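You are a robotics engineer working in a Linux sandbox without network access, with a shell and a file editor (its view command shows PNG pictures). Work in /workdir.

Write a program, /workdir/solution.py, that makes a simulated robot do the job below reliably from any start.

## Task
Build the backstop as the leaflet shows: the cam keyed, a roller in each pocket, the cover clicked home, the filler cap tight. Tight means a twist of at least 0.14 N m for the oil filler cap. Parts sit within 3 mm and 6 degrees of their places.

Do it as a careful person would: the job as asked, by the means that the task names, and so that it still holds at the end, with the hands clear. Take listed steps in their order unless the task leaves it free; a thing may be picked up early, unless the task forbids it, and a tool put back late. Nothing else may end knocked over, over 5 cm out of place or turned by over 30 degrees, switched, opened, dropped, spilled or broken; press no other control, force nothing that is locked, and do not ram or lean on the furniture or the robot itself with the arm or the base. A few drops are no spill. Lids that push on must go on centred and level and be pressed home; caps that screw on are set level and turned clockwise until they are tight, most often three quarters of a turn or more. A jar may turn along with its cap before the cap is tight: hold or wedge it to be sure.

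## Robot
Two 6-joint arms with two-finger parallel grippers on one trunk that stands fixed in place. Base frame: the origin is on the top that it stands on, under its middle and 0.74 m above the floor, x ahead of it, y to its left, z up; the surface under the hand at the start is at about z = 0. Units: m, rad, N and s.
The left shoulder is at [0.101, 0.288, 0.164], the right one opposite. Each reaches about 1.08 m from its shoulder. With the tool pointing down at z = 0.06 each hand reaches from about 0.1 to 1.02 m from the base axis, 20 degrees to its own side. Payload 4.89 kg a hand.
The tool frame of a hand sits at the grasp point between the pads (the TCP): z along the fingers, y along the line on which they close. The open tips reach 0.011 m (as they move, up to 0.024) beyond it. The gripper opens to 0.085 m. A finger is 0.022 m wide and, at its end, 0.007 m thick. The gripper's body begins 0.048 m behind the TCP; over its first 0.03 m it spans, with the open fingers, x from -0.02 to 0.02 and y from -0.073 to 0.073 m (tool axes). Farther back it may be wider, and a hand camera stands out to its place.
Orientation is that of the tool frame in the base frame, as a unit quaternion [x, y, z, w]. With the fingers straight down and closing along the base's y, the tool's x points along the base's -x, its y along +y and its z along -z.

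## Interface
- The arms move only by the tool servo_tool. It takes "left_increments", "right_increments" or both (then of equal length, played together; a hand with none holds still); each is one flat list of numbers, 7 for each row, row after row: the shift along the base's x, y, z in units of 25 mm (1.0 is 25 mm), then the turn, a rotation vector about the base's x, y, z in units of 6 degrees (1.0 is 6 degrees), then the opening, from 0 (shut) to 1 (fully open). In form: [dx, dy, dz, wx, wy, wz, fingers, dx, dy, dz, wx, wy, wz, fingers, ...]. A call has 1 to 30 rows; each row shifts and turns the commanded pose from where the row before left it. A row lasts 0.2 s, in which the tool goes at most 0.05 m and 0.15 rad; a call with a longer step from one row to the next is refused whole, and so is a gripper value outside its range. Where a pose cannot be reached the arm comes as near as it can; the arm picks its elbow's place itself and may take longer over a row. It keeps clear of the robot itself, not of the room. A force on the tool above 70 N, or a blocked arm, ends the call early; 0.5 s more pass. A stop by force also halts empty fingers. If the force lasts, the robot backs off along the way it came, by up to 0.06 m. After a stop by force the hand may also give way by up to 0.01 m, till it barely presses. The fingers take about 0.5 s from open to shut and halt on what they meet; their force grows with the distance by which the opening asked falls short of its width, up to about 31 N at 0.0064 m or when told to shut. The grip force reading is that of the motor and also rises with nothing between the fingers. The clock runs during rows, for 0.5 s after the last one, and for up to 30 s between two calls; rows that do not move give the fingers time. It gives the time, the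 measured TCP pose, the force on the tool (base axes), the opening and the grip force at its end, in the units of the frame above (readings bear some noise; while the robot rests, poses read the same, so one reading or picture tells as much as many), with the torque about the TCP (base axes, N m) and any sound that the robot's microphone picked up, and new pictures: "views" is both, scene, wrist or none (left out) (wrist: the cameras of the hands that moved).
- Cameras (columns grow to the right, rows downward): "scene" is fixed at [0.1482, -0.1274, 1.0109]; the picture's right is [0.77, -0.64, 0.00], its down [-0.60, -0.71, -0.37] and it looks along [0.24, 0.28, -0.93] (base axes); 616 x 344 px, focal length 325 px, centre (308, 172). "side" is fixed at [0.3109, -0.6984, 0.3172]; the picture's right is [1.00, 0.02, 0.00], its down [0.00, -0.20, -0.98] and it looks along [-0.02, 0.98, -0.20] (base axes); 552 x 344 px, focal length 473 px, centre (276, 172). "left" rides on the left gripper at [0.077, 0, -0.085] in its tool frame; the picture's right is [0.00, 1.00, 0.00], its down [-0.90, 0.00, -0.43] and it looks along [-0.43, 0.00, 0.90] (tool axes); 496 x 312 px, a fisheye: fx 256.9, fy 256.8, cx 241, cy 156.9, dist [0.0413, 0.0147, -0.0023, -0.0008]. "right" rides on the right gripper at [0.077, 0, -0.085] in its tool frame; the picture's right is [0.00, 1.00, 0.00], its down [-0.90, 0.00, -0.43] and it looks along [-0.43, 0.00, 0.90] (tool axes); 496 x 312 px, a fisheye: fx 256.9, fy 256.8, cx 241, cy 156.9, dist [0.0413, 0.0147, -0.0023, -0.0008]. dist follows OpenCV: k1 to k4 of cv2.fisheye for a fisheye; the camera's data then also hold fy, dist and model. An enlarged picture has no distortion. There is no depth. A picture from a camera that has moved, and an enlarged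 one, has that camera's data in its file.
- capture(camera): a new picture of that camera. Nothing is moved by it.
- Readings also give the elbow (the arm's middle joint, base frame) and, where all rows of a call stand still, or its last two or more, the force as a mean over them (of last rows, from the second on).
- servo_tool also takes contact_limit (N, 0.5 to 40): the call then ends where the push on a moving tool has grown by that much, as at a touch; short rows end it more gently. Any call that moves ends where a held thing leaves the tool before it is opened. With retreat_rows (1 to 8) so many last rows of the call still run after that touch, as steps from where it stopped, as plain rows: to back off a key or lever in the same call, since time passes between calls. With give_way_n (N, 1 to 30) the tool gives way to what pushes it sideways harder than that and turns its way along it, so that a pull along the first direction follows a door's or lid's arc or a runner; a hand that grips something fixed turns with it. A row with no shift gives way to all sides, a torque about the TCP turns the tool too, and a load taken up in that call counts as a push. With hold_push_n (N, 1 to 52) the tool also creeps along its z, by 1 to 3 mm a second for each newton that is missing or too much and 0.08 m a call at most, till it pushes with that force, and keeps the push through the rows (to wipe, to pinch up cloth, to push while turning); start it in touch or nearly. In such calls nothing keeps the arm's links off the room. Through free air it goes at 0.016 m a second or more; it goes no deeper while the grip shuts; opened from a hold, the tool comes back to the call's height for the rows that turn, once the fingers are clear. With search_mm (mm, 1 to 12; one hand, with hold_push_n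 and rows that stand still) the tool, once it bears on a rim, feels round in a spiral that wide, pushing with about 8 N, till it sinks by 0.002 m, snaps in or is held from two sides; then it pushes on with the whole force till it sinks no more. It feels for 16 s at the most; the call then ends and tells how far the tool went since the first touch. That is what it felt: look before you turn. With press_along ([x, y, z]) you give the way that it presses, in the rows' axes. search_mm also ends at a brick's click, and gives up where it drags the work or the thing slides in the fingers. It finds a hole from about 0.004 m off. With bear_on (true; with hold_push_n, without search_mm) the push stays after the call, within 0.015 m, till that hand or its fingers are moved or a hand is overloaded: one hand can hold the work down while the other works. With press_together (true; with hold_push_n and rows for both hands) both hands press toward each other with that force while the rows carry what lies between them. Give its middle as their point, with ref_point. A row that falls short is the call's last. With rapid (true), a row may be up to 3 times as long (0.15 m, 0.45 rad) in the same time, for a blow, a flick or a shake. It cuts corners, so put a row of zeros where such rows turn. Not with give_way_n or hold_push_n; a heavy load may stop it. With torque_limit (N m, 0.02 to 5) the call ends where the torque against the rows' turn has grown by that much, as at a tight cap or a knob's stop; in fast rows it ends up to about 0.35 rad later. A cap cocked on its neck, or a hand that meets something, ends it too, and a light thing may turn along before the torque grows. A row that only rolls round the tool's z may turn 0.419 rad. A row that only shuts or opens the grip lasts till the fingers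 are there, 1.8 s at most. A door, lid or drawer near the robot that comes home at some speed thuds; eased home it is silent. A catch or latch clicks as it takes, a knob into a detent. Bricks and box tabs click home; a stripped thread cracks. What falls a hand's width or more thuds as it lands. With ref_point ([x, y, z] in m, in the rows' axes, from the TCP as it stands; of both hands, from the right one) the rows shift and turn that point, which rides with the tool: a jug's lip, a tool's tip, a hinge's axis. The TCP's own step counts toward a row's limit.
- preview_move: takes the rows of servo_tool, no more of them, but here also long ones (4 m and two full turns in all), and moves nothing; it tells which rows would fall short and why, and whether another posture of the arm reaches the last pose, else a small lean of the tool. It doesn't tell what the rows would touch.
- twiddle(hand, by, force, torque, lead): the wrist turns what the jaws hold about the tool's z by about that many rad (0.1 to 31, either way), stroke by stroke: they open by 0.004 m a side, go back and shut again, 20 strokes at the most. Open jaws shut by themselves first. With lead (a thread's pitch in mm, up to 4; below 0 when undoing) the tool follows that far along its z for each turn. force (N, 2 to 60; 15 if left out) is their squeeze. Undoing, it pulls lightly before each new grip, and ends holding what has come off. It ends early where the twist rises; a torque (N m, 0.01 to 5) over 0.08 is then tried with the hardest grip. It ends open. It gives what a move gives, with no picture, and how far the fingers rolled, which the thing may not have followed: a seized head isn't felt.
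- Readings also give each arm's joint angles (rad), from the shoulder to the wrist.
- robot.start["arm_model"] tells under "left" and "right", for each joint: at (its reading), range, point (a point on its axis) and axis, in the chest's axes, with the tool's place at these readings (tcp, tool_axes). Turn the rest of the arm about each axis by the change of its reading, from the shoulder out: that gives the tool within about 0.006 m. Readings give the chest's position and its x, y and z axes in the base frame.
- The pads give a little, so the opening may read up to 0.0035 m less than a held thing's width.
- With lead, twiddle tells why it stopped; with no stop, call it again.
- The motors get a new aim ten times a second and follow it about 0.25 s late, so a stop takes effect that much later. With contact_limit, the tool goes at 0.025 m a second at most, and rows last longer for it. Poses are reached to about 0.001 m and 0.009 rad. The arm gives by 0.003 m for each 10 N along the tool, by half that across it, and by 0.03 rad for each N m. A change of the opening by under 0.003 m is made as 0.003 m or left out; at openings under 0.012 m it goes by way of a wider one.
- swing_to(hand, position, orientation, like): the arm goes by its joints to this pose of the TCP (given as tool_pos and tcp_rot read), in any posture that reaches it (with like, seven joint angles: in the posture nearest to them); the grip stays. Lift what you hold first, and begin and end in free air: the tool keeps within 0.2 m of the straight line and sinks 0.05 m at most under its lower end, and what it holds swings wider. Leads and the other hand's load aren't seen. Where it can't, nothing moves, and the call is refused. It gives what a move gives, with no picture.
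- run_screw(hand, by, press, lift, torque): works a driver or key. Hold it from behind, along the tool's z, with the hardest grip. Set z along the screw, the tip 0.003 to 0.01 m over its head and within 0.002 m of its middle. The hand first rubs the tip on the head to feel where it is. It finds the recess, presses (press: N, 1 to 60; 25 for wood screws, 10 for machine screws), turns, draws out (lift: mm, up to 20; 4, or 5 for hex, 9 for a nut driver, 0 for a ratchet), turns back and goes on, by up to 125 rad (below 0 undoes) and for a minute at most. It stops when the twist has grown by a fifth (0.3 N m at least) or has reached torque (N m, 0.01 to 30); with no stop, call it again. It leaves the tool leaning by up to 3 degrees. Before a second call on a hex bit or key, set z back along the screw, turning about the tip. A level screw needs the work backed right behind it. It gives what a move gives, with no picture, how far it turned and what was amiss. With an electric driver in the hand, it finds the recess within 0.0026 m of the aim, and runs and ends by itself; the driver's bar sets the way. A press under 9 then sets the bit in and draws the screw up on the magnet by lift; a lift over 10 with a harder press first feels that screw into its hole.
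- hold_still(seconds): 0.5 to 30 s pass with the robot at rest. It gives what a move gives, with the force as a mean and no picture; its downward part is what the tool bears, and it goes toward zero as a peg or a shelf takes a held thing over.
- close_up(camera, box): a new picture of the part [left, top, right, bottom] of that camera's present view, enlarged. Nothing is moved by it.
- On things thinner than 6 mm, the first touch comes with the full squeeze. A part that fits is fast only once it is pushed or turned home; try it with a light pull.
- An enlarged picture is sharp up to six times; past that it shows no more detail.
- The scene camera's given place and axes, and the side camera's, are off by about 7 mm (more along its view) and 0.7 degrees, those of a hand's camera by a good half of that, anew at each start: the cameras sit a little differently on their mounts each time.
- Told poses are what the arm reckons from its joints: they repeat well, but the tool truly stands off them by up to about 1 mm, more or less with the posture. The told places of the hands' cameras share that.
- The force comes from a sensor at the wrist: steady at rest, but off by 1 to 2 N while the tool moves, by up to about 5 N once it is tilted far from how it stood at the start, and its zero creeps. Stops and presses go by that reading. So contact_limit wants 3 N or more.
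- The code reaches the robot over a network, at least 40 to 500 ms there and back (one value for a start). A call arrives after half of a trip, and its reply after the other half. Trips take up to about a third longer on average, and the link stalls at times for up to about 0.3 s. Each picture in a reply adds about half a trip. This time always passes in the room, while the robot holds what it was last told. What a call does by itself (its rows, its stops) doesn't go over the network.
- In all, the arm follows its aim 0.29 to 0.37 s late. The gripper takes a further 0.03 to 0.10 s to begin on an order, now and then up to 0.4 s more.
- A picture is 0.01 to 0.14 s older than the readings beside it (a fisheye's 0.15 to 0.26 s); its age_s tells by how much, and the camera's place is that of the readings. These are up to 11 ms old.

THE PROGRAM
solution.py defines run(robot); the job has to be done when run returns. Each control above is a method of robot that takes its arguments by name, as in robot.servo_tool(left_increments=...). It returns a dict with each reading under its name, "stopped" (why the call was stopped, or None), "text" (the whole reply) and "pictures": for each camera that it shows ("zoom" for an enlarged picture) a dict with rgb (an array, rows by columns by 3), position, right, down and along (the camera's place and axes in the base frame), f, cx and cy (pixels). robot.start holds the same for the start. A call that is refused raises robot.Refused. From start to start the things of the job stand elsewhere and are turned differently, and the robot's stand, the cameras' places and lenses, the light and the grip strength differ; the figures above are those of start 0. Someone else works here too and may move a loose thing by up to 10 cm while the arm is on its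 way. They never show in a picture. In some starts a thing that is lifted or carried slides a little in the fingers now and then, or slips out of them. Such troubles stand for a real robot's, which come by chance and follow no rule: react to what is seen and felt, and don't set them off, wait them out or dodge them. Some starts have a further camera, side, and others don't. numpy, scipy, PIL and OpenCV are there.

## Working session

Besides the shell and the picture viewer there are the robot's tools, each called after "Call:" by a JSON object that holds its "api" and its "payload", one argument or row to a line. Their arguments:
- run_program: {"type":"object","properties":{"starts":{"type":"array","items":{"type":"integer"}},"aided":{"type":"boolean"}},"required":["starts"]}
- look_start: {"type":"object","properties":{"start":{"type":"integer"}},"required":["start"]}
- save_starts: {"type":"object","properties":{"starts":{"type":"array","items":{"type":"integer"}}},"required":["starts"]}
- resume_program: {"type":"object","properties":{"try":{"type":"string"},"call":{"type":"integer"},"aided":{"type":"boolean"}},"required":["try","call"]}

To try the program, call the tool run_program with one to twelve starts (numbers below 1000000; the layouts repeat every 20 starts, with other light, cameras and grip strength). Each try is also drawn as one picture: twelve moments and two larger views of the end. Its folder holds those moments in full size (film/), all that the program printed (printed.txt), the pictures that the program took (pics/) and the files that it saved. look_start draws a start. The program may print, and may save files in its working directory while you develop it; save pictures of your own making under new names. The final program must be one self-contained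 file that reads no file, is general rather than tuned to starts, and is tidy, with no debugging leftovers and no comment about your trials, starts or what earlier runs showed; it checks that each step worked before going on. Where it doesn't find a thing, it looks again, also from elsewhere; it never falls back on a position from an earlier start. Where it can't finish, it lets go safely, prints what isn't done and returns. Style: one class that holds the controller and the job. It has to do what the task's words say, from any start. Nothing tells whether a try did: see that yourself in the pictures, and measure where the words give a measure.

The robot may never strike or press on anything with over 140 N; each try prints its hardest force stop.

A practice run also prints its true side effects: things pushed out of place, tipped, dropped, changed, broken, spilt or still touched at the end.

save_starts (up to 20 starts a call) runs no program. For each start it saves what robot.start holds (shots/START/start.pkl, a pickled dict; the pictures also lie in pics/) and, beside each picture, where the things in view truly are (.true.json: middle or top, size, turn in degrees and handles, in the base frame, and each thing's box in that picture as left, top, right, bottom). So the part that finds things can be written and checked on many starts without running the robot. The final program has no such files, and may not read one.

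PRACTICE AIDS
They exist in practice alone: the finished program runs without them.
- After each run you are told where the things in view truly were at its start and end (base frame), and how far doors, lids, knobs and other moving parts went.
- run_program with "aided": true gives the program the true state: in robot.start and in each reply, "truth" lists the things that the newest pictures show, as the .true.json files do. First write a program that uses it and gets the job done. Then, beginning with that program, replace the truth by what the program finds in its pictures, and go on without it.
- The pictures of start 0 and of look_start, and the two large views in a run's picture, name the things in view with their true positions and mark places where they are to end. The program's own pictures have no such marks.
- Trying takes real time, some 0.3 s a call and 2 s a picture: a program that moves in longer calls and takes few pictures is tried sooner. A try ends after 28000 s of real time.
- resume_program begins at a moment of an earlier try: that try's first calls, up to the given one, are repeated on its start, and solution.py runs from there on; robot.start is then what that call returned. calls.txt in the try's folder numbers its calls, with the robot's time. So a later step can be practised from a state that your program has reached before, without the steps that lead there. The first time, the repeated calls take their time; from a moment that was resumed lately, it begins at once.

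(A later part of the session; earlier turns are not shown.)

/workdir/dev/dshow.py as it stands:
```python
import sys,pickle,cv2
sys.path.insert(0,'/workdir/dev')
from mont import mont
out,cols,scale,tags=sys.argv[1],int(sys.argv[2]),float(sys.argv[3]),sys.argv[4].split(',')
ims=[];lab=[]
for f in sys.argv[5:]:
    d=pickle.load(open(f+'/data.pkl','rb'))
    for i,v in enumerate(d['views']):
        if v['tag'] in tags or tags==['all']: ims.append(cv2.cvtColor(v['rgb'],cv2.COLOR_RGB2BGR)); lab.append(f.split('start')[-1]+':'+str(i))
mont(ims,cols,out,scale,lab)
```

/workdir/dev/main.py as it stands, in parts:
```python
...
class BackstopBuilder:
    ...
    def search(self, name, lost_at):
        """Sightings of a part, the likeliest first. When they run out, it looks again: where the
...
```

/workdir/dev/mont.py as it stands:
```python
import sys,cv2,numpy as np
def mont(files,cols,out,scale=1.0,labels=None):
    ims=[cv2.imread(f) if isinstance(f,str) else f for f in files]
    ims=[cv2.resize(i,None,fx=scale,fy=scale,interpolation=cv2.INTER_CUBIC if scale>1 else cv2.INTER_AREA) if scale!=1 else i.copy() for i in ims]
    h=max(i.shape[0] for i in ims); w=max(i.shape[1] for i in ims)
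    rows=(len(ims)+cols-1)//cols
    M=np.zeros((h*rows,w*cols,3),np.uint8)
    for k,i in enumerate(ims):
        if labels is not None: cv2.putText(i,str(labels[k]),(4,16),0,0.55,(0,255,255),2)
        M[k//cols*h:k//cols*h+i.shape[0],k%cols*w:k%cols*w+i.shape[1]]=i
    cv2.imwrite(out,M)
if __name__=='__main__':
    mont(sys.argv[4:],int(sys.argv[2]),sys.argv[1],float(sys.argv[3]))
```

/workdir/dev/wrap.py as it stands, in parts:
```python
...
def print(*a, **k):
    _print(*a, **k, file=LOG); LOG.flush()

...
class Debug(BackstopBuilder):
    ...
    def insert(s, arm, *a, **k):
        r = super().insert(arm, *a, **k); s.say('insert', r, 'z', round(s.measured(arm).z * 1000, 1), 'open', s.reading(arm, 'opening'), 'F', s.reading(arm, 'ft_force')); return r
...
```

```bash
cd /workdir; tail -22 runs/020_start22/log.txt | head -9| cut -c1-200; echo; grep -vE 'STOP|install' runs/020_start43/log.txt | tail -16 | cut -c1-200; echo; awk '$1>=258' runs/020_start43/trace.txt | cut -c1-210
```

```text
[135] t=230 inspect left roller (266.0,262.0) -> ('(266.3,260.8)', 0.0, 0.0, 0.0)
[142] t=241 pick roller True yaw -2 open 0.012
[147] t=250 insert True z 77.3 open 0.012 F [-0.1  0.1  0.2]
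roller (28.45+6.47j) 0.6416543 0.59375
Traceback (most recent call last):
  File "solution.py", line 987, in run
    SCRIPT(b)
    ~~~~~~^^^
  File "solution.py", line 910, in SCRIPT

roller (28.34-0.59j) 0.95912707 1.0
[256] t=392 inspect left cover (480.0,384.0) -> ('(480.0,382.9)', 0.0, 0.0, 0.0)
[263] t=402 pick cover True yaw 3 open 0.0527
[268] t=411 insert True z 79.5 open 0.0527 F [ 0.5 -0.8  2.9]
   [274] heard: snap
cover 0.24916614790782 True
[282] t=435 inspect right cap (229.6,-59.9) -> ('(228.6,-64.3)', 0.0, 0.0, 0.0)
[289] t=445 pick cap True yaw 5 open 0.0292
[295] t=457 insert True z 104.9 open 0.0292 F [ 0.2  0.4 -0.1]
   [299] heard: pop
cap 1.2 -100.38877511227683 [-0.1  -0.01  0.04] [-0.5  0.7 -0.5] False
cap -0.6 -100.38906833505987 [-0.2   0.07  0.01] [-0.6  1.1 -0.5] False
cap -3.2 -100.30087762399643 [-0.07  0.23  0.03] [-2.5 -0.1 -0.3] False
cap -8.7 62.92979705616491 [-0.1   0.04  0.  ] [ 0.2  0.8 -0.2] True
  twist 0.0  twist 0.02  twist 0.01  twist 0.03  twist 0.02  twist 0.01  twist 0.02  twist 0.01[-0.03  0.12  0.01]
[328] t=538 end

258 394.9 servo l 8 {} aim [480.04 382.88  63.25] 3.3 0.0 err [-0.34 -0.18  0.25] [0.11 0.23 0.22] F [0.7, 0.0, 1.4] T [0.02, 0.08, 0.0] o 0.0683 
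259 396.1 hold_ l 0 {'seconds': 0.5} aim [480.04 382.88  63.25] 3.3 0.0 err [-0.34 -0.18  0.35] [0.11 0.23 0.22] F [0.3, -0.3, 1.1] T [0.06, 0.04, -0.01] o 0.0683 
260 398.5 servo l 8 {'contact_limit': 6} aim [480.04 382.88  33.25] 3.3 0.0 err [0.46 0.12 0.35] [0.11 0.23 0.22] F [0.0, -0.7, 1.5] T [0.12, -0.02, 0.0] o 0.0683 
261 400.3 servo l 1 {} aim [480.04 382.88  33.25] 3.3 0.0 err [0.36 0.02 0.55] [0.11 0.23 0.22] F [1.3, 0.0, 2.0] T [-0.01, 0.15, 0.01] o 0.0527 
263 402.3 servo l 4 {} aim [480.04 382.88  63.25] 3.3 0.0 err [-0.24 -0.08 -0.05] [0.11 0.23 0.22] F [0.4, -0.1, -0.8] T [0.03, 0.04, -0.02] o 0.0527 
264 406.5 servo l 17 {} aim [390.64  95.05  96.25] 3.3 0.0 err [-1.04 -0.25 -0.45] [0.11 0.23 0.22] F [0.1, -0.3, 0.9] T [0.07, -0.01, 0.0] o 0.0527 
265 407.6 hold_ l 0 {'seconds': 0.5} aim [390.64  95.05  96.25] 3.3 0.0 err [-0.94 -0.15 -0.25] [0.11 0.23 0.22] F [0.5, -0.1, 0.4] T [0.03, 0.04, 0.0] o 0.0527 
267 409.0 servo l 1 {} aim [390.64  95.05  96.25] 3.3 0.0 err [-0.04 -0.15  0.35] [0.11 0.23 0.22] F [0.4, -0.7, 0.4] T [0.12, 0.03, 0.0] o 0.0527 
268 410.8 servo l 5 {'contact_limit': 10} aim [390.64  95.05  78.35] 3.3 0.0 err [ 0.26 -0.25  1.45] [0.11 0.23 0.22] F [0.5, -0.8, 2.9] T [0.13, 0.05, -0.01] o 0.0527 
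269 412.0 servo l 1 {} aim [390.64  95.05  78.35] 3.3 0.0 err [-0.84 -0.45  0.05] [0.11 0.23 0.22] F [0.2, -0.3, 1.4] T [0.07, 0.01, 0.0] o 0.0632 
270 413.6 servo l 4 {} aim [390.64  95.05 108.35] 3.3 0.0 err [-0.24 -0.35  0.45] [0.11 0.12 0.22] F [0.4, -1.0, 0.7] T [0.16, 0.03, -0.03] o 0.0632 
271 415.0 servo l 1 {} aim [390.64  95.05 108.35] 3.3 0.0 err [-0.24 -0.35  0.25] [0.11 0.23 0.22] F [0.4, -0.7, 0.8] T [0.12, 0.03, -0.03] o 0.0 
272 416.8 servo l 5 {} aim [390.28  95.03 115.55] 3.3 0.0 err [-0.18 -0.13 -0.05] [0.11 0.23 0.22] F [0.1, -0.2, 1.0] T [0.05, -0.01, -0.02] o 0.0 
273 418.0 hold_ l 0 {'seconds': 0.5} aim [390.28  95.03 115.55] 3.3 0.0 err [-0.08 -0.13 -0.05] [0.11 0.23 0.22] F [0.2, 0.1, 0.9] T [0.0, 0.01, -0.02] o 0.0 
274 420.9 servo l 10 {'contact_limit': 38} aim [390.28  95.03  79.48] 3.3 0.0 err [ 0.02 -0.43 16.32] [0.11 0.12 0.22] F [0.4, -0.6, 4.4] T [0.03, 0.0, -0.01] o 0.0 STOP
275 422.3 servo l 3 {} aim [390.3  94.6 115.8] 3.6 0.1 err [-0.5  0.2 -0.2] [ 0.12  0.01 -0.  ] F [-0.1, -0.2, 1.1] T [0.04, -0.02, -0.01] o 0.0 
276 426.3 servo l 16 {} aim [421.91 496.93 360.25] 0.0 0.0 err [-1.21 -0.23  0.05] [-0.11  0.   -0.34] F [0.0, -0.8, 1.0] T [0.13, -0.02, -0.02] o 0.0 
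277 427.5 hold_ l 0 {'seconds': 0.5} aim [421.91 496.93 360.25] 0.0 0.0 err [-1.21 -0.23  0.05] [-0.11  0.   -0.34] F [0.1, -0.9, 0.8] T [0.14, -0.02, -0.02] o 0.0 
278 428.9 servo r 1 {} aim [ 421.91 -496.93  359.77] 0.0 0.0 err [-0.91  0.23 -0.47] [ 0.    0.23 -0.46] F [0.4, 0.8, -0.5] T [-0.1, 0.09, 0.01] o 0.0605 
280 433.6 servo r 18 {} aim [265.02 -54.78 141.07] 5.3 25.4 err [-0.92  0.28 -0.57] [-0.32  0.15 -0.37] F [0.1, 0.5, -1.1] T [-0.04, 0.09, 0.08] o 0.0605 
281 434.8 hold_ r 0 {'seconds': 0.5} aim [265.02 -54.78 141.07] 5.3 25.4 err [-0.72  0.28 -0.47] [-0.32  0.15 -0.37] F [0.1, 0.7, -1.1] T [-0.05, 0.09, 0.09] o 0.0605 
284 438.0 servo r 8 {} aim [228.6  -64.26  64.77] 4.9 0.0 err [-0.5  -0.14 -0.37] [-0.12  0.22 -0.65] F [0.2, 0.1, 0.1] T [0.0, 0.04, 0.02] o 0.0411 
285 439.2 hold_ r 0 {'seconds': 0.5} aim [228.6  -64.26  64.77] 4.9 0.0 err [-0.6   0.06 -0.27] [-0.12  0.11 -0.65] F [0.4, 0.3, 0.1] T [-0.04, 0.06, 0.03] o 0.0411 
286 441.6 servo r 8 {'contact_limit': 6} aim [228.6  -64.26  34.77] 4.9 0.0 err [-0.7   0.16  0.13] [-0.12  0.22 -0.65] F [0.2, 0.4, 0.0] T [-0.05, 0.05, 0.03] o 0.0411 
287 442.8 servo r 1 {} aim [228.6  -64.26  34.77] 4.9 0.0 err [-0.7   0.16  0.23] [-0.12  0.22 -0.65] F [0.1, 0.2, 0.4] T [-0.04, 0.03, 0.03] o 0.0292 
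289 444.7 servo r 4 {} aim [228.6  -64.26  64.77] 4.9 0.0 err [-0.7  -0.04  0.03] [-0.12  0.22 -0.65] F [0.9, 0.3, -0.9] T [-0.04, 0.13, 0.0] o 0.0292 
290 451.5 servo r 30 {} aim [378.62  83.14 124.77] 171.9 0.0 err [-0.02  1.36  0.13] [-0.13 -0.22 -0.54] F [-0.1, 0.3, -0.4] T [-0.03, 0.01, 0.02] o 0.0292 
291 453.1 servo r 4 {} aim [390.16  94.48 111.77] 184.8 0.0 err [0.44 1.32 0.53] [-0.11 -0.12 -0.77] F [0.1, 0.1, 0.0] T [-0.01, 0.01, 0.02] o 0.0292 
292 454.3 hold_ r 0 {'seconds': 0.5} aim [390.16  94.48 111.77] 184.8 0.0 err [0.44 1.22 0.53] [-0.11 -0.12 -0.88] F [0.4, 0.1, 0.0] T [-0.01, 0.04, 0.02] o 0.0292 
294 455.6 servo r 1 {} aim [390.16  94.48 111.77] 184.8 0.0 err [0.44 1.22 0.53] [-0.11 -0.12 -0.88] F [0.2, 0.1, 0.0] T [-0.02, 0.03, 0.03] o 0.0292 
295 457.2 servo r 3 {'contact_limit': 4} aim [390.16  94.48 103.57] 184.8 0.0 err [0.04 0.12 1.13] [-0.23 -0.01 -0.77] F [0.2, 0.4, -0.1] T [-0.04, 0.03, 0.02] o 0.0292 STOP
296 458.6 servo r 2 {'contact_limit': 4} aim [390.2  94.6 100.7] 184.0 -0.0 err [-0.2  0.2  3.3] [ 0.36 -0.45  0.46] F [0.1, -0.2, 0.1] T [-0.02, 0.02, 0.04] o 0.0292 STOP
297 459.6 servo r 1 {} aim [390.   94.8 102.5] 184.5 0.5 err [0.  0.  1.5] [ 0.21  0.14 -0.  ] F [-0.4, -0.2, 2.6] T [-0.05, 0.02, 0.03] o 0.0292 
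298 466.8 servo r 30 {'torque_limit': 0.09} aim [390.    94.8  101.34] -23.8 0.5 err [-1.   -0.1   1.66] [ 0.13 -0.03 -0.06] F [-6.2, -3.6, 1.8] T [0.04, -0.08, 0.04] o 0.0292 
299 469.9 servo r 11 {'torque_limit': 0.09} aim [390.    94.8  100.92] -100.2 0.5 err [0.   0.4  1.88] [-0.14  0.06 -0.17] F [-0.5, 0.7, -0.5] T [-0.1, -0.01, 0.04] o 0.0292 
300 471.1 servo r 1 {} aim [390.    94.8  100.92] -100.2 0.5 err [0.   0.5  1.88] [-0.14  0.06 -0.17] F [0.0, 0.8, -0.3] T [-0.11, -0.01, 0.02] o 0.0394 
301 472.1 servo r 1 {} aim [390.   94.8 102.8] -100.2 0.5 err [0.  0.4 1.9] [-0.14  0.06 -0.17] F [0.2, 0.9, -0.2] T [-0.12, 0.05, 0.01] o 0.0394 
302 475.5 servo r 13 {} aim [390.   94.8 102.8] 184.8 0.5 err [0.5 0.8 1.8] [-0.27  0.46  0.26] F [0.3, -0.2, -0.5] T [0.03, 0.05, 0.0] o 0.0394 
303 476.7 servo r 1 {} aim [390.   94.8 102.8] 184.8 0.5 err [0.4 0.3 3.2] [-0.38  0.34 -0.42] F [-0.2, -2.0, 3.3] T [-0.14, 0.05, 0.02] o 0.0292 
304 483.9 servo r 30 {'torque_limit': 0.09} aim [390.    94.8  101.64] -23.8 0.5 err [-1.    0.4   3.26] [-0.21  0.04  0.22] F [-4.0, -0.8, 2.0] T [-0.06, 0.1, 0.04] o 0.0292 
305 487.0 servo r 11 {'torque_limit': 0.09} aim [390.    94.8  101.22] -100.2 0.5 err [-0.1   0.7   3.38] [-0.4  -0.17 -0.17] F [-0.6, 1.1, -0.5] T [-0.2, 0.07, 0.01] o 0.0292 
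306 488.2 servo r 1 {} aim [390.    94.8  101.22] -100.2 0.5 err [0.   0.7  3.28] [-0.4  -0.17 -0.17] F [0.3, 1.1, -0.5] T [-0.15, 0.03, 0.02] o 0.0388 
307 489.1 servo r 1 {} aim [390.   94.8 104.6] -100.2 0.5 err [-0.1  0.7  2.9] [-0.4  -0.17 -0.17] F [0.2, 0.5, -0.8] T [-0.05, 0.05, -0.01] o 0.0388 
308 492.6 servo r 13 {} aim [390.   94.8 104.6] 184.8 0.5 err [-0.2  0.8  3.4] [ 0.09  0.25 -0.08] F [0.1, 0.3, -0.5] T [-0.02, 0.02, 0.01] o 0.0388 
309 493.8 servo r 1 {} aim [390.   94.8 104.6] 184.8 0.5 err [-0.1  0.6  4. ] [-0.03  0.24 -0.19] F [-0.1, -1.8, 0.3] T [-0.02, 0.01, 0.02] o 0.0292 
310 503.8 servo r 30 {'torque_limit': 0.09} aim [390.    94.8  103.44] -23.8 0.5 err [-0.6   0.3   3.96] [-0.73 -0.2  -0.37] F [-2.7, -3.4, 0.8] T [-0.28, 0.19, 0.04] o 0.0292 
311 506.8 servo r 11 {'torque_limit': 0.09} aim [390.    94.8  103.02] -100.2 0.5 err [-0.3   0.6   4.18] [-0.45  0.25 -0.08] F [-2.5, -0.1, -0.3] T [-0.07, 0.23, 0.03] o 0.0292 
312 507.9 servo r 1 {} aim [390.    94.8  103.02] -100.2 0.5 err [0.5  0.5  5.38] [-0.4  -0.17 -0.17] F [0.1, 0.7, -0.3] T [-0.08, 0.03, 0.01] o 0.0388 
313 508.9 servo r 1 {} aim [390.   94.8 107.2] -100.2 0.5 err [0.8 0.4 5.2] [-0.33 -0.25 -0.08] F [0.1, 0.4, -0.8] T [-0.05, 0.03, -0.02] o 0.0388 
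314 512.3 servo r 13 {} aim [390.   94.8 107.2] 184.8 0.5 err [0.6 0.4 4.8] [-0.26  0.23 -0.08] F [0.4, 0.4, -0.6] T [-0.04, 0.08, 0.0] o 0.0388 
315 513.7 servo r 1 {} aim [390.   94.8 107.2] 184.8 0.5 err [0.6 0.5 5.6] [-0.26  0.35 -0.2 ] F [-0.3, 0.2, 1.9] T [-0.06, 0.07, 0.02] o 0.0 
316 517.9 servo r 30 {'torque_limit': 0.09} aim [390.    94.8  106.04] -23.8 0.5 err [0.4  0.3  6.66] [ 0.05 -0.46 86.69] F [0.2, 0.8, -0.2] T [-0.1, 0.04, 0.0] o 0.0 STOP
317 519.3 servo r 3 {} aim [390.4  95.1 112.7] 59.9 0.1 err [0. 0. 0.] [-0.05 -0.09 -0.03] F [0.2, 0.9, -0.4] T [-0.13, 0.01, 0.0] o 0.0 
318 520.7 servo r 3 {} aim [390.4  95.1 112.7] 56.9 0.1 err [0. 0. 0.] [-0.05 -0.09  0.2 ] F [0.2, 0.7, -0.2] T [-0.09, 0.03, 0.02] o 0.0 
319 522.1 servo r 3 {} aim [390.4  95.1 112.7] 53.9 0.1 err [ 0.  -0.1  0. ] [-0.05 -0.09  0.07] F [0.4, 0.2, -0.8] T [-0.03, 0.09, 0.01] o 0.0 
320 523.6 servo r 3 {} aim [390.4  95.1 112.7] 50.9 0.1 err [-0.1 -0.1  0. ] [-0.06 -0.09 -0.  ] F [0.4, 0.2, -0.5] T [0.0, 0.06, 0.03] o 0.0 
321 525.0 servo r 3 {} aim [390.4  95.1 112.7] 47.9 0.1 err [-0.1 -0.1  0. ] [-0.06 -0.09 -0.28] F [0.3, 0.3, 0.2] T [-0.03, 0.07, 0.02] o 0.0 
322 526.5 servo r 3 {} aim [390.4  95.1 112.7] 44.9 0.1 err [-0.1 -0.1  0. ] [-0.11  0.02  0.2 ] F [0.6, 0.0, 0.0] T [0.02, 0.1, 0.01] o 0.0 
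323 527.9 servo r 3 {} aim [390.4  95.1 112.7] 41.9 0.1 err [-0.1 -0.1  0. ] [-0.07 -0.09  0.01] F [0.4, 0.3, -0.5] T [-0.02, 0.05, 0.02] o 0.0 
324 529.2 servo r 3 {} aim [390.4  95.1 112.7] 38.9 0.1 err [-0.1 -0.1  0. ] [-0.07 -0.08 -0.14] F [0.4, 0.5, 0.1] T [-0.08, 0.08, 0.01] o 0.0 
325 530.6 servo r 1 {} aim [390.4  95.1 112.7] 38.9 0.1 err [-0.1 -0.1 -0.1] [-0.07 -0.08 -0.14] F [0.5, 0.4, -0.2] T [-0.05, 0.08, 0.01] o 0.0388 
326 532.2 servo r 4 {} aim [390.4  95.1 142.7] 38.9 0.1 err [-0.7 -0.1 -0.5] [-0.07 -0.08 -0.14] F [0.9, 0.3, -0.4] T [-0.03, 0.12, 0.01] o 0.0388 
327 537.1 servo r 20 {} aim [ 421.91 -496.93  359.77] 0.0 0.0 err [-0.21 -0.37  0.33] [-0.11 -0.11  0.23] F [0.6, 0.8, -0.6] T [-0.1, 0.09, 0.0] o 0.0388 
328 538.3 hold_ r 0 {'seconds': 0.5} aim [ 421.91 -496.93  359.77] 0.0 0.0 err [-0.21 -0.27  0.43] [-0.11 -0.11  0.23] F [0.4, 0.6, -0.6] T [-0.07, 0.06, 0.0] o 0.0388 
```

```bash
cd /workdir; for d in runs/00[5-9]* runs/01[0-4]*; do echo "== $d: $(grep -c twiddle $d/solution.py) twiddle; pops: $(grep -c pop $d/printed.txt)"; done; grep -n "twiddle" runs/0*/solution.py | cut -c1-220 | head; grep -h -i -B1 -A1 "twiddle\|rolled" runs/0*/printed.txt | cut -c1-330 | head -20
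```

```text
== runs/005_start0: 0 twiddle; pops: 0
== runs/006_start0: 0 twiddle; pops: 0
== runs/007_start0: 0 twiddle; pops: 0
== runs/008_start0: 0 twiddle; pops: 0
== runs/009_start0: 0 twiddle; pops: 0
== runs/010_start0: 0 twiddle; pops: 0
== runs/011_start0: 0 twiddle; pops: 0
== runs/012_start0: 0 twiddle; pops: 0
== runs/013_start0: 0 twiddle; pops: 0
== runs/014_start0: 0 twiddle; pops: 0
```

```bash
cd /workdir; tail -32 runs/009_start0/solution.py | cut -c1-200; head -c 2500 runs/009_start0/printed.txt; echo; grep -E "pop|cover |cap " runs/020_start107/log.txt | cut -c1-120; grep -E "preview|inspect|pick" runs/020_start107/log.txt | cut -c1-170; tail -3 runs/020_start107/trace.txt | cut -c1-200
```

```text
    def to(s,h,pos=None,R=None,op=None,sync=0.5,**kw):
        if op is not None: s.op[h]=op
        pos=s.aim[h] if pos is None else np.array(pos,float); R=s.R[h] if R is None else R
        s.rel(h,pos-s.aim[h],(R*s.R[h].inv()).as_rotvec(),**kw)
        s.aim[h]=pos.copy(); s.R[h]=R
        if s.st['stopped']: s.aim[h]=s.pos(h); s.R[h]=s.rot(h)
        else: s.aim[h]+=sync*(s.pos(h)-pos)
        return s.st
    def fine(s,h,pos,R=None,tol=0.0003):
        pos=np.array(pos,float)
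        for k in range(8):
            s.to(h,pos+[0,0,0.003],R,rest=0,sync=0.3); s.to(h,pos,R,rest=2,sync=0.4)
            if np.linalg.norm((s.pos(h)-pos)[:2])<tol: break
        s.show(h,f'fine{k}')
    def txt(s):
        print('   TXT',[l for l in s.st['text'].split('\n') if not l.startswith(('left_','right_','chest','clock'))])
    def look(s,h,pt,dist,yaw=0,lean=0):
        R=ori(yaw,25.4-lean); along=R.apply([-0.429,0,0.903])
        s.to(h,np.array(pt)-along*dist-R.apply(CAM_P),R,rest=3)
def run(robot):
    d=Dev2(robot); d.st=robot.hold_still(seconds=0.5); h='left'; H=np.array([0.3900,0.0947,0]); d.op[h]=0; d.show(h)
    for k in range(3): d.to(h,d.aim[h]-[0,0,0.002],rest=2,sync=0); d.show(h,'in'); d.txt()
    d.to(h,d.pos(h),sync=0); d.grip(h,0.8); d.to(h,H+[0,0,0.11],sync=1); d.zoom(h,H+[0,0,0.06],200,'before')
    d.grip(h,0.25); d.to(h,H+[0,0,0.098],sync=0)
    for k in range(10):
        d.to(h,d.aim[h]-[0,0,0.002],rest=2,sync=0); d.show(h,'press'); d.txt()
    d.to(h,H+[0,0,0.11],sync=1);  d.zoom(h,H+[0,0,0.06],200,'after')
    c=np.array([0.32,0.204,0])
    d.to(h,c+[0,0,0.13],op=0.55); d.to(h,c+[0,0,0.035],rest=2); d.grip(h,0); d.show(h,'grip')
    d.to(h,c+[0,0,0.13]); d.to(h,H+[0,0,0.13]); d.fine(h,H+[0,0,0.112],tol=0.0004)
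    d.to(h,H+[0,0,0.09],v=0.002,contact_limit=4,sync=0); d.show(h,'in'); d.txt()
    d.st=robot.hold_still(seconds=0.5)
 324.8 [0.3897, 0.0949, 0.0811] [0.0, 1.0, -0.001, -0.001] F [1.4, 1.0, 2.2] T [0.04, 0.03, 0.02] op 0.0529 30.7 None {}
in 326.1 [0.3897, 0.095, 0.0787] [0.0, 1.0, 0.0, 0.001] F [0.3, -0.4, 1.6] T [0.07, -0.06, 0.0] op 0.0529 30.6 None {}
   TXT ["left joints allow a turn about the tool's z of: [3.491, -2.443]"]
in 327.3 [0.3899, 0.0949, 0.0786] [0.0, 1.0, 0.0, 0.001] F [-0.8, 0.3, 6.2] T [0.05, -0.03, -0.01] op 0.0529 31.2 None {}
   TXT ["left joints allow a turn about the tool's z of: [3.491, -2.443]"]
in 328.6 [0.3901, 0.0948, 0.0785] [0.0, 1.0, 0.0, 0.001] F [-2.3, 0.8, 11.4] T [0.12, -0.01, -0.03] op 0.0529 30.9 None {}
   TXT ["left joints allow a turn about the tool's z of: [3.491, -2.443]"]
press 337.0 [0.3905, 0.0944, 0.0968] [0.0, 1.0, 0.0, 0.0] F [-0.7, -0.5, 3.6] T [0.12, -0.01, 0.0] op 0.0216 0.1 None {}
   TXT ["left joints allow a turn about the tool's z of: [3.491, -2.443]"]
press 338.3 [0.3905, 0.0945, 0.0968] [0.0, 1.0, 0.0, 0.0] F [-2.0, 0.5, 9.4] T [0.12, 0.02, -0.01] op 0.0216 0.1 None {}
   TXT ["left joints allow a turn about the tool's z of: [3.491, -2.443]"]
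press 339.6 [0.3905, 0.0944, 0.0967] [0.0, 1.0, 0.0, 0.0] F [-3.1, 1.0, 12.1] T [0.12, -0.03, -0.02] op 0.0216 0.1 None {}
   TXT ["left joints allow a turn about the tool's z of: [3.491, -2.443]"]
press 340.8 [0.3906, 0.0944, 0.0966] [0.001, 1.0, 0.0, 0.0] F [-3.6, 1.3, 17.1] T [0.18, 0.12, -0.03] op 0.0221 1.4 None {}
   TXT ["left joints allow a turn about the tool's z of: [3.491, -2.443]"]
press 342.7 [0.3902, 0.0938, 0.0952] [0.001, 1.0, 0.001, 0.0] F [-4.9, 0.3, 20.5] T [0.19, 0.12, -0.01] op 0.0221 1.7 None {}
   TXT ["left joints allow a turn about the tool's z of: [3.491, -2.443]", 'heard: snap']
press 344.6 [0.3902, 0.0943, 0.0951] [0.001, 1.0, -0.002, -0.001] F [-7.8, 1.7, 26.7] T [0.07, 0.15, 0.01] op 0.0224 2.6 None {}
   TXT ["left joints allow a turn about the tool's z of: [3.491, -2.443]"]
press 346.4 [0.3903, 0.0939, 0.0954] [0.001, 1.0, 0.0, -0.001] F [-9.3, 1.0, 31.7] T [0.18, 0.2, 0.03] op 0.0196 2.4 None {}
   TXT ["left joints allow a turn about the tool's z of: [3.491, -2.443]"]
press 347.7 [0.3903, 0.0938, 0.0953] [0.001, 1.0, 0.0, -0.001] F [-9.8, 1.1, 35.8] T [0.26, 0.28, 0.03] op 0.0199 2.7 None {}
   TXT ["left joints allow a turn about the tool's z of: [3.491, -2.443]"]
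press 349.0 [0.3903, 0.0941, 0.0953] [0.001, 1.0, -0.001, 0.0] F [-8.5, 1.4, 40.4] T [0.12, 0.28, 0.03] op 0.0199 3.9 None {}
   TXT ["left joints allow a turn about the tool's z o
[320] t=497 inspect left cover (399.0,366.0) -> ('(398.3,365.4)', 0.0, 0.0, 0.0)
[327] t=507 pick cover True yaw -41 open 0.0529
cover 0.05077424963148558 True
[344] t=534 inspect left cap (590.7,506.4) -> None
[349] t=539 inspect left cap (537.8,410.2) -> None
[354] t=543 inspect left cap (529.6,392.5) -> None
[363] t=563 inspect right cap (335.0,-53.2) -> ('(333.1,-57.1)', 0.0, 0.0, 0.0)
[370] t=574 pick cap True yaw -64 open 0.0287
   [382] heard: pop
cap 0.3 -96.16231471120841 [0.   0.01 0.02] [ 1.6 -1.4  2.6] False
cap -1.3 -96.32593446030741 [ 0.12 -0.2   0.03] [ 2.8  1.  -0.7] False
cap -4.4 -96.16563938399953 [ 0.08 -0.41  0.03] [ 3.8  0.9 -1.1] False
cap -9.0 -96.07755428883166 [-0.13 -0.08 -0.01] [-0.5  0.8 -0.5] False
cap -15.1 -96.00056028840999 [-0.03 -0.04 -0.01] [-0.3  0.2 -0.6] False
cap -23.2 -96.16162055336939 [-0.02 -0.06  0.  ] [-0.5  0.2 -0.3] False
cap -32.2 -96.16277566721502 [-0.08 -0.05  0.  ] [-0.5  0.5 -1.1] False
[87] t=138 inspect left cam (77.0,120.0) -> ('(76.1,119.5)', 211.4, 0.0, 0.0)
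[94] t=148 pick cam True yaw -116 open 0.0399
[113] t=178 inspect right key (321.0,-116.0) -> None
[120] t=190 inspect left key (331.0,165.0) -> ('(330.1,165.4)', 0.1, 0.0, 0.004)
[127] t=199 pick key True yaw 0 open 0.008
[144] t=222 inspect left roller (369.0,213.0) -> ('(368.9,212.7)', 0.0, 0.0, 0.0)
[151] t=232 pick roller True yaw 7 open 0.0116
[170] t=258 inspect right roller (384.0,-145.0) -> ('(383.2,-144.8)', -0.0, 0.0, 0.0)
[177] t=267 pick roller True yaw -3 open 0.0121
   [190] preview: "right hand would fall short: row 5, 6, 7 (row 5: the arm would meet the robot's body; short by 0.021 m and 0.017 rad; no clear posture reaches the last
[194] t=287 inspect right roller (96.0,-145.0) -> ('(95.6,-145.2)', -0.0, 0.0, 0.0)
[201] t=296 pick roller True yaw -31 open 0.0116
[219] t=324 inspect left roller (89.5,146.0) -> None
[274] t=436 inspect left roller (143.0,-293.0) -> ('(142.6,-293.4)', -0.0, 0.0, 0.0)
[281] t=445 pick roller True yaw 7 open 0.0121
[297] t=467 inspect left roller (245.0,-374.0) -> ('(244.4,-373.9)', -0.0, 0.0, 0.0)
[304] t=476 pick roller True yaw 72 open 0.0121
[320] t=497 inspect left cover (399.0,366.0) -> ('(398.3,365.4)', 0.0, 0.0, 0.0)
[327] t=507 pick cover True yaw -41 open 0.0529
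[344] t=534 inspect left cap (590.7,506.4) -> None
[349] t=539 inspect left cap (537.8,410.2) -> None
[354] t=543 inspect left cap (529.6,392.5) -> None
[363] t=563 inspect right cap (335.0,-53.2) -> ('(333.1,-57.1)', 0.0, 0.0, 0.0)
[370] t=574 pick cap True yaw -64 open 0.0287
433 726.5 servo r 4 {} aim [288.   44.7 166.1] 164.8 0.1 err [-0.1  0.  11.2] [-0.64  0.23 -0.21] F [-0.1, -0.1, -1.5] T [0.02, 0.0, 0.0] o 0.0388 
434 732.8 servo r 28 {} aim [ 421.91 -496.93  360.14] 0.0 0.0 err [ 0.59 -1.07 11.46] [ 0.57 -0.11  0.23] F [-0.4, 0.6, -0.1] T [-0.09, -0.03, 0.01] o 0.0388 
435 733.9 hold_ r 0 {'seconds': 0.5} aim [ 421.91 -496.93  360.14] 0.0 0.0 err [ 0.59 -1.07 11.46] [ 0.57 -0.11  0.23] F [-0.1, 0.8, 0.1] T [-0.12, 0.01, 0.01] o 0.0388 
```

```bash
cd /workdir; cat > dev/tr.py <<'E'
import re,numpy as np,glob
def load(f):
    R=[]
    for l in open(f):
        v=[np.array(x.replace(',',' ').split(),float) for x in re.findall(r'\[([^\]]*)\]',l)]
        w=l.split(); m=re.search(r'\] (\S+) (\S+) err',l)
        R.append(dict(n=int(w[0]),t=float(w[1]),kind=w[2],h=w[3],rows=int(w[4]),opt=re.search(r'\{.*\}',l).group(),aim=v[-5],err=v[-4],rot=v[-3],F=v[-2],T=v[-1],yaw=float(m[1]),tilt=float(m[2]),stop='STOP' in l,o=float(l.split(' o ')[1].split()[0])))
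    return R
def line(r): return f"{r['n']} {r['kind'][0]}{r['h']}{r['rows']} {re.sub('[^a-z0-9. ]','',r['opt'])[:1]}{re.sub('[^0-9. ]','',r['opt'])} z{r['aim'][2]+r['err'][2]:.1f} y{r['yaw']:.0f} e{np.round(r['err'],1)} F{r['F']} T{r['T']} o{r['o']*1000:.1f}"+(' STOP' if r['stop'] else '')
if __name__=='__main__':
    import sys
    for r in load(f'/workdir/runs/{sys.argv[1]}/trace.txt'):
        if int(sys.argv[2])<=r['n']<=int(sys.argv[3]): print(re.sub(' +',' ',line(r)))
E
cat > dev/t22.py <<'E'
import sys; sys.path.insert(0,'/workdir/dev')
from tr import *
np.set_printoptions(precision=2,suppress=True,linewidth=200)
for f in sorted(glob.glob('/workdir/runs/020*/trace.txt')):
    R=load(f)
    for h in 'lr':
        H=[r for r in R if r['h']==h and r['kind']=='hold_' and r['n']<290]
        E=np.array([r['err'] for r in H]); Q=np.array([r['rot'] for r in H])
        P=[(a['err'],b['err']) for a,b in zip(R,R[1:]) if a['h']==h and a['kind']=='hold_' and 'contact' in b['opt'] and not b['stop'] and b['aim'][2]<60]
        P=np.array(P)
        print(f[-20:-10],h,len(E),'sd',E.std(0),'max',abs(E).max(0),'diff sd',np.diff(E,axis=0).std(0),'rot max',abs(Q).max(0), 'pick n',len(P),'before',P[:,0].std(0) if len(P) else '','after',np.sqrt((P[:,1]**2).mean(0)) if len(P) else '','d',(P[:,1]-P[:,0]).std(0) if len(P) else '')
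E
python dev/t22.py; python dev/tr.py 020_start22 136 153
```

```text
0_start107 l 37 sd [0.77 0.51 0.4 ] max [1.44 1.07 0.91] diff sd [0.67 0.48 0.45] rot max [0.46 0.47 0.36] pick n 6 before [0.38 0.45 0.42] after [0.42 0.47 0.42] d [0.37 0.16 0.27]
0_start107 r 27 sd [0.58 0.36 0.43] max [1.12 1.27 0.93] diff sd [0.58 0.47 0.56] rot max [0.36 0.33 0.46] pick n 3 before [0.18 0.69 0.12] after [0.36 1.11 0.33] d [0.29 0.29 0.24]
20_start22 l 24 sd [0.61 0.39 0.4 ] max [1.27 1.11 1.09] diff sd [0.61 0.49 0.41] rot max [0.34 0.35 0.34] pick n 3 before [0.62 0.15 0.08] after [0.35 0.65 0.54] d [0.33 0.12 0.47]
20_start22 r 12 sd [0.42 0.5  0.3 ] max [0.99 1.09 1.07] diff sd [0.51 0.66 0.41] rot max [0.32 0.32 0.3 ] pick n 0 before  after  d 
20_start43 l 39 sd [0.45 0.33 0.31] max [1.21 0.74 0.88] diff sd [0.48 0.47 0.4 ] rot max [0.35 0.36 0.35] pick n 6 before [0.33 0.3  0.2 ] after [0.37 0.44 0.35] d [0.43 0.23 0.26]
20_start43 r 23 sd [0.39 0.47 0.43] max [1.39 1.43 0.99] diff sd [0.49 0.54 0.48] rot max [0.36 0.38 0.65] pick n 3 before [0.37 0.23 0.33] after [0.46 0.25 0.21] d [0.12 0.05 0.28]
137 sl8 z72.8 y-2 e[-0.4 0.5 0.3] F[ 0.5 -0.3 0.4] T[0.05 0.09 0.01] o22.5
138 hl0 s 0.5 z72.8 y-2 e[-0.4 0.5 0.3] F[ 0.4 -0.3 0.4] T[0.04 0.07 0.01] o22.5
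139 sl8 c 6 z42.7 y-2 e[-0.3 0.8 0.2] F[ 0.1 -0.5 0.5] T[0.05 0.01 0.02] o22.5
140 sl1 z42.8 y-2 e[-0.2 0.8 0.3] F[ 0.1 -0.2 0.7] T[ 0.02 -0.01 0.02] o12.0
142 sl4 z72.6 y-2 e[-0.7 0.5 0.1] F[ 0. -0.1 -0.4] T[ 0. 0.01 -0.01] o12.0
143 sl17 z92.8 y36 e[-1. 0.8 0.3] F[-0.3 -0.6 0.4] T[ 0.08 -0.04 0.02] o12.0
144 hl0 s 0.5 z93.0 y36 e[-0.9 0.8 0.5] F[ 0. -0.7 0.2] T[0.1 0. 0.02] o12.0
146 sl1 z92.9 y36 e[-0.6 -0.2 0.4] F[-0.1 -0.5 -0.4] T[ 0.07 -0.01 0.01] o12.0
147 sl4 c 5 z77.8 y36 e[-0.5 -0.3 0.3] F[-0.1 0.1 0.2] T[-0.03 0. 0.01] o12.0
148 sl1 z77.7 y36 e[-0.5 -0.2 0.2] F[0.1 0.2 0.1] T[-0.04 0.02 0.01] o16.8
149 sl4 z107.1 y36 e[-0.7 0.1 -0.4] F[ 0.2 0.1 -0.7] T[-0.02 0.03 0. ] o16.8
151 sl8 z138.4 y40 e[ 0.4 -0.2 0.1] F[-0.8 -0.5 -0.1] T[ 0.01 -0.14 0.04] o16.8
152 hl0 s 0.5 z138.3 y40 e[ 0.2 -0.2 0. ] F[-0.8 -0.6 -0.4] T[ 0.01 -0.12 0.04] o16.8
```

```bash
cd /workdir; python dev/dshow.py /tmp/a.png 4 0.8 roller_after,grasp_roller,carry_roller runs/020_start22 && python - <<'E'
import pickle,cv2,sys
sys.path.insert(0,'/workdir/dev')
from mont import mont
ims=[];lab=[]
for f,sel in (('020_start22',3),('020_start43',5)):
    d=pickle.load(open(f'/workdir/runs/{f}/data.pkl','rb'))
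    V=[v for v in d['views'] if v['tag'] in (('roller_after','grasp_roller','carry_roller') if sel==3 else ('roller_after',))]
    for v in V: ims.append(cv2.cvtColor(v['rgb'],cv2.COLOR_RGB2BGR)); lab.append(f[-2:]+' '+v['tag'])
mont(ims,4,'/tmp/a.png',0.75,lab)
E
```

```text
(no output)
```

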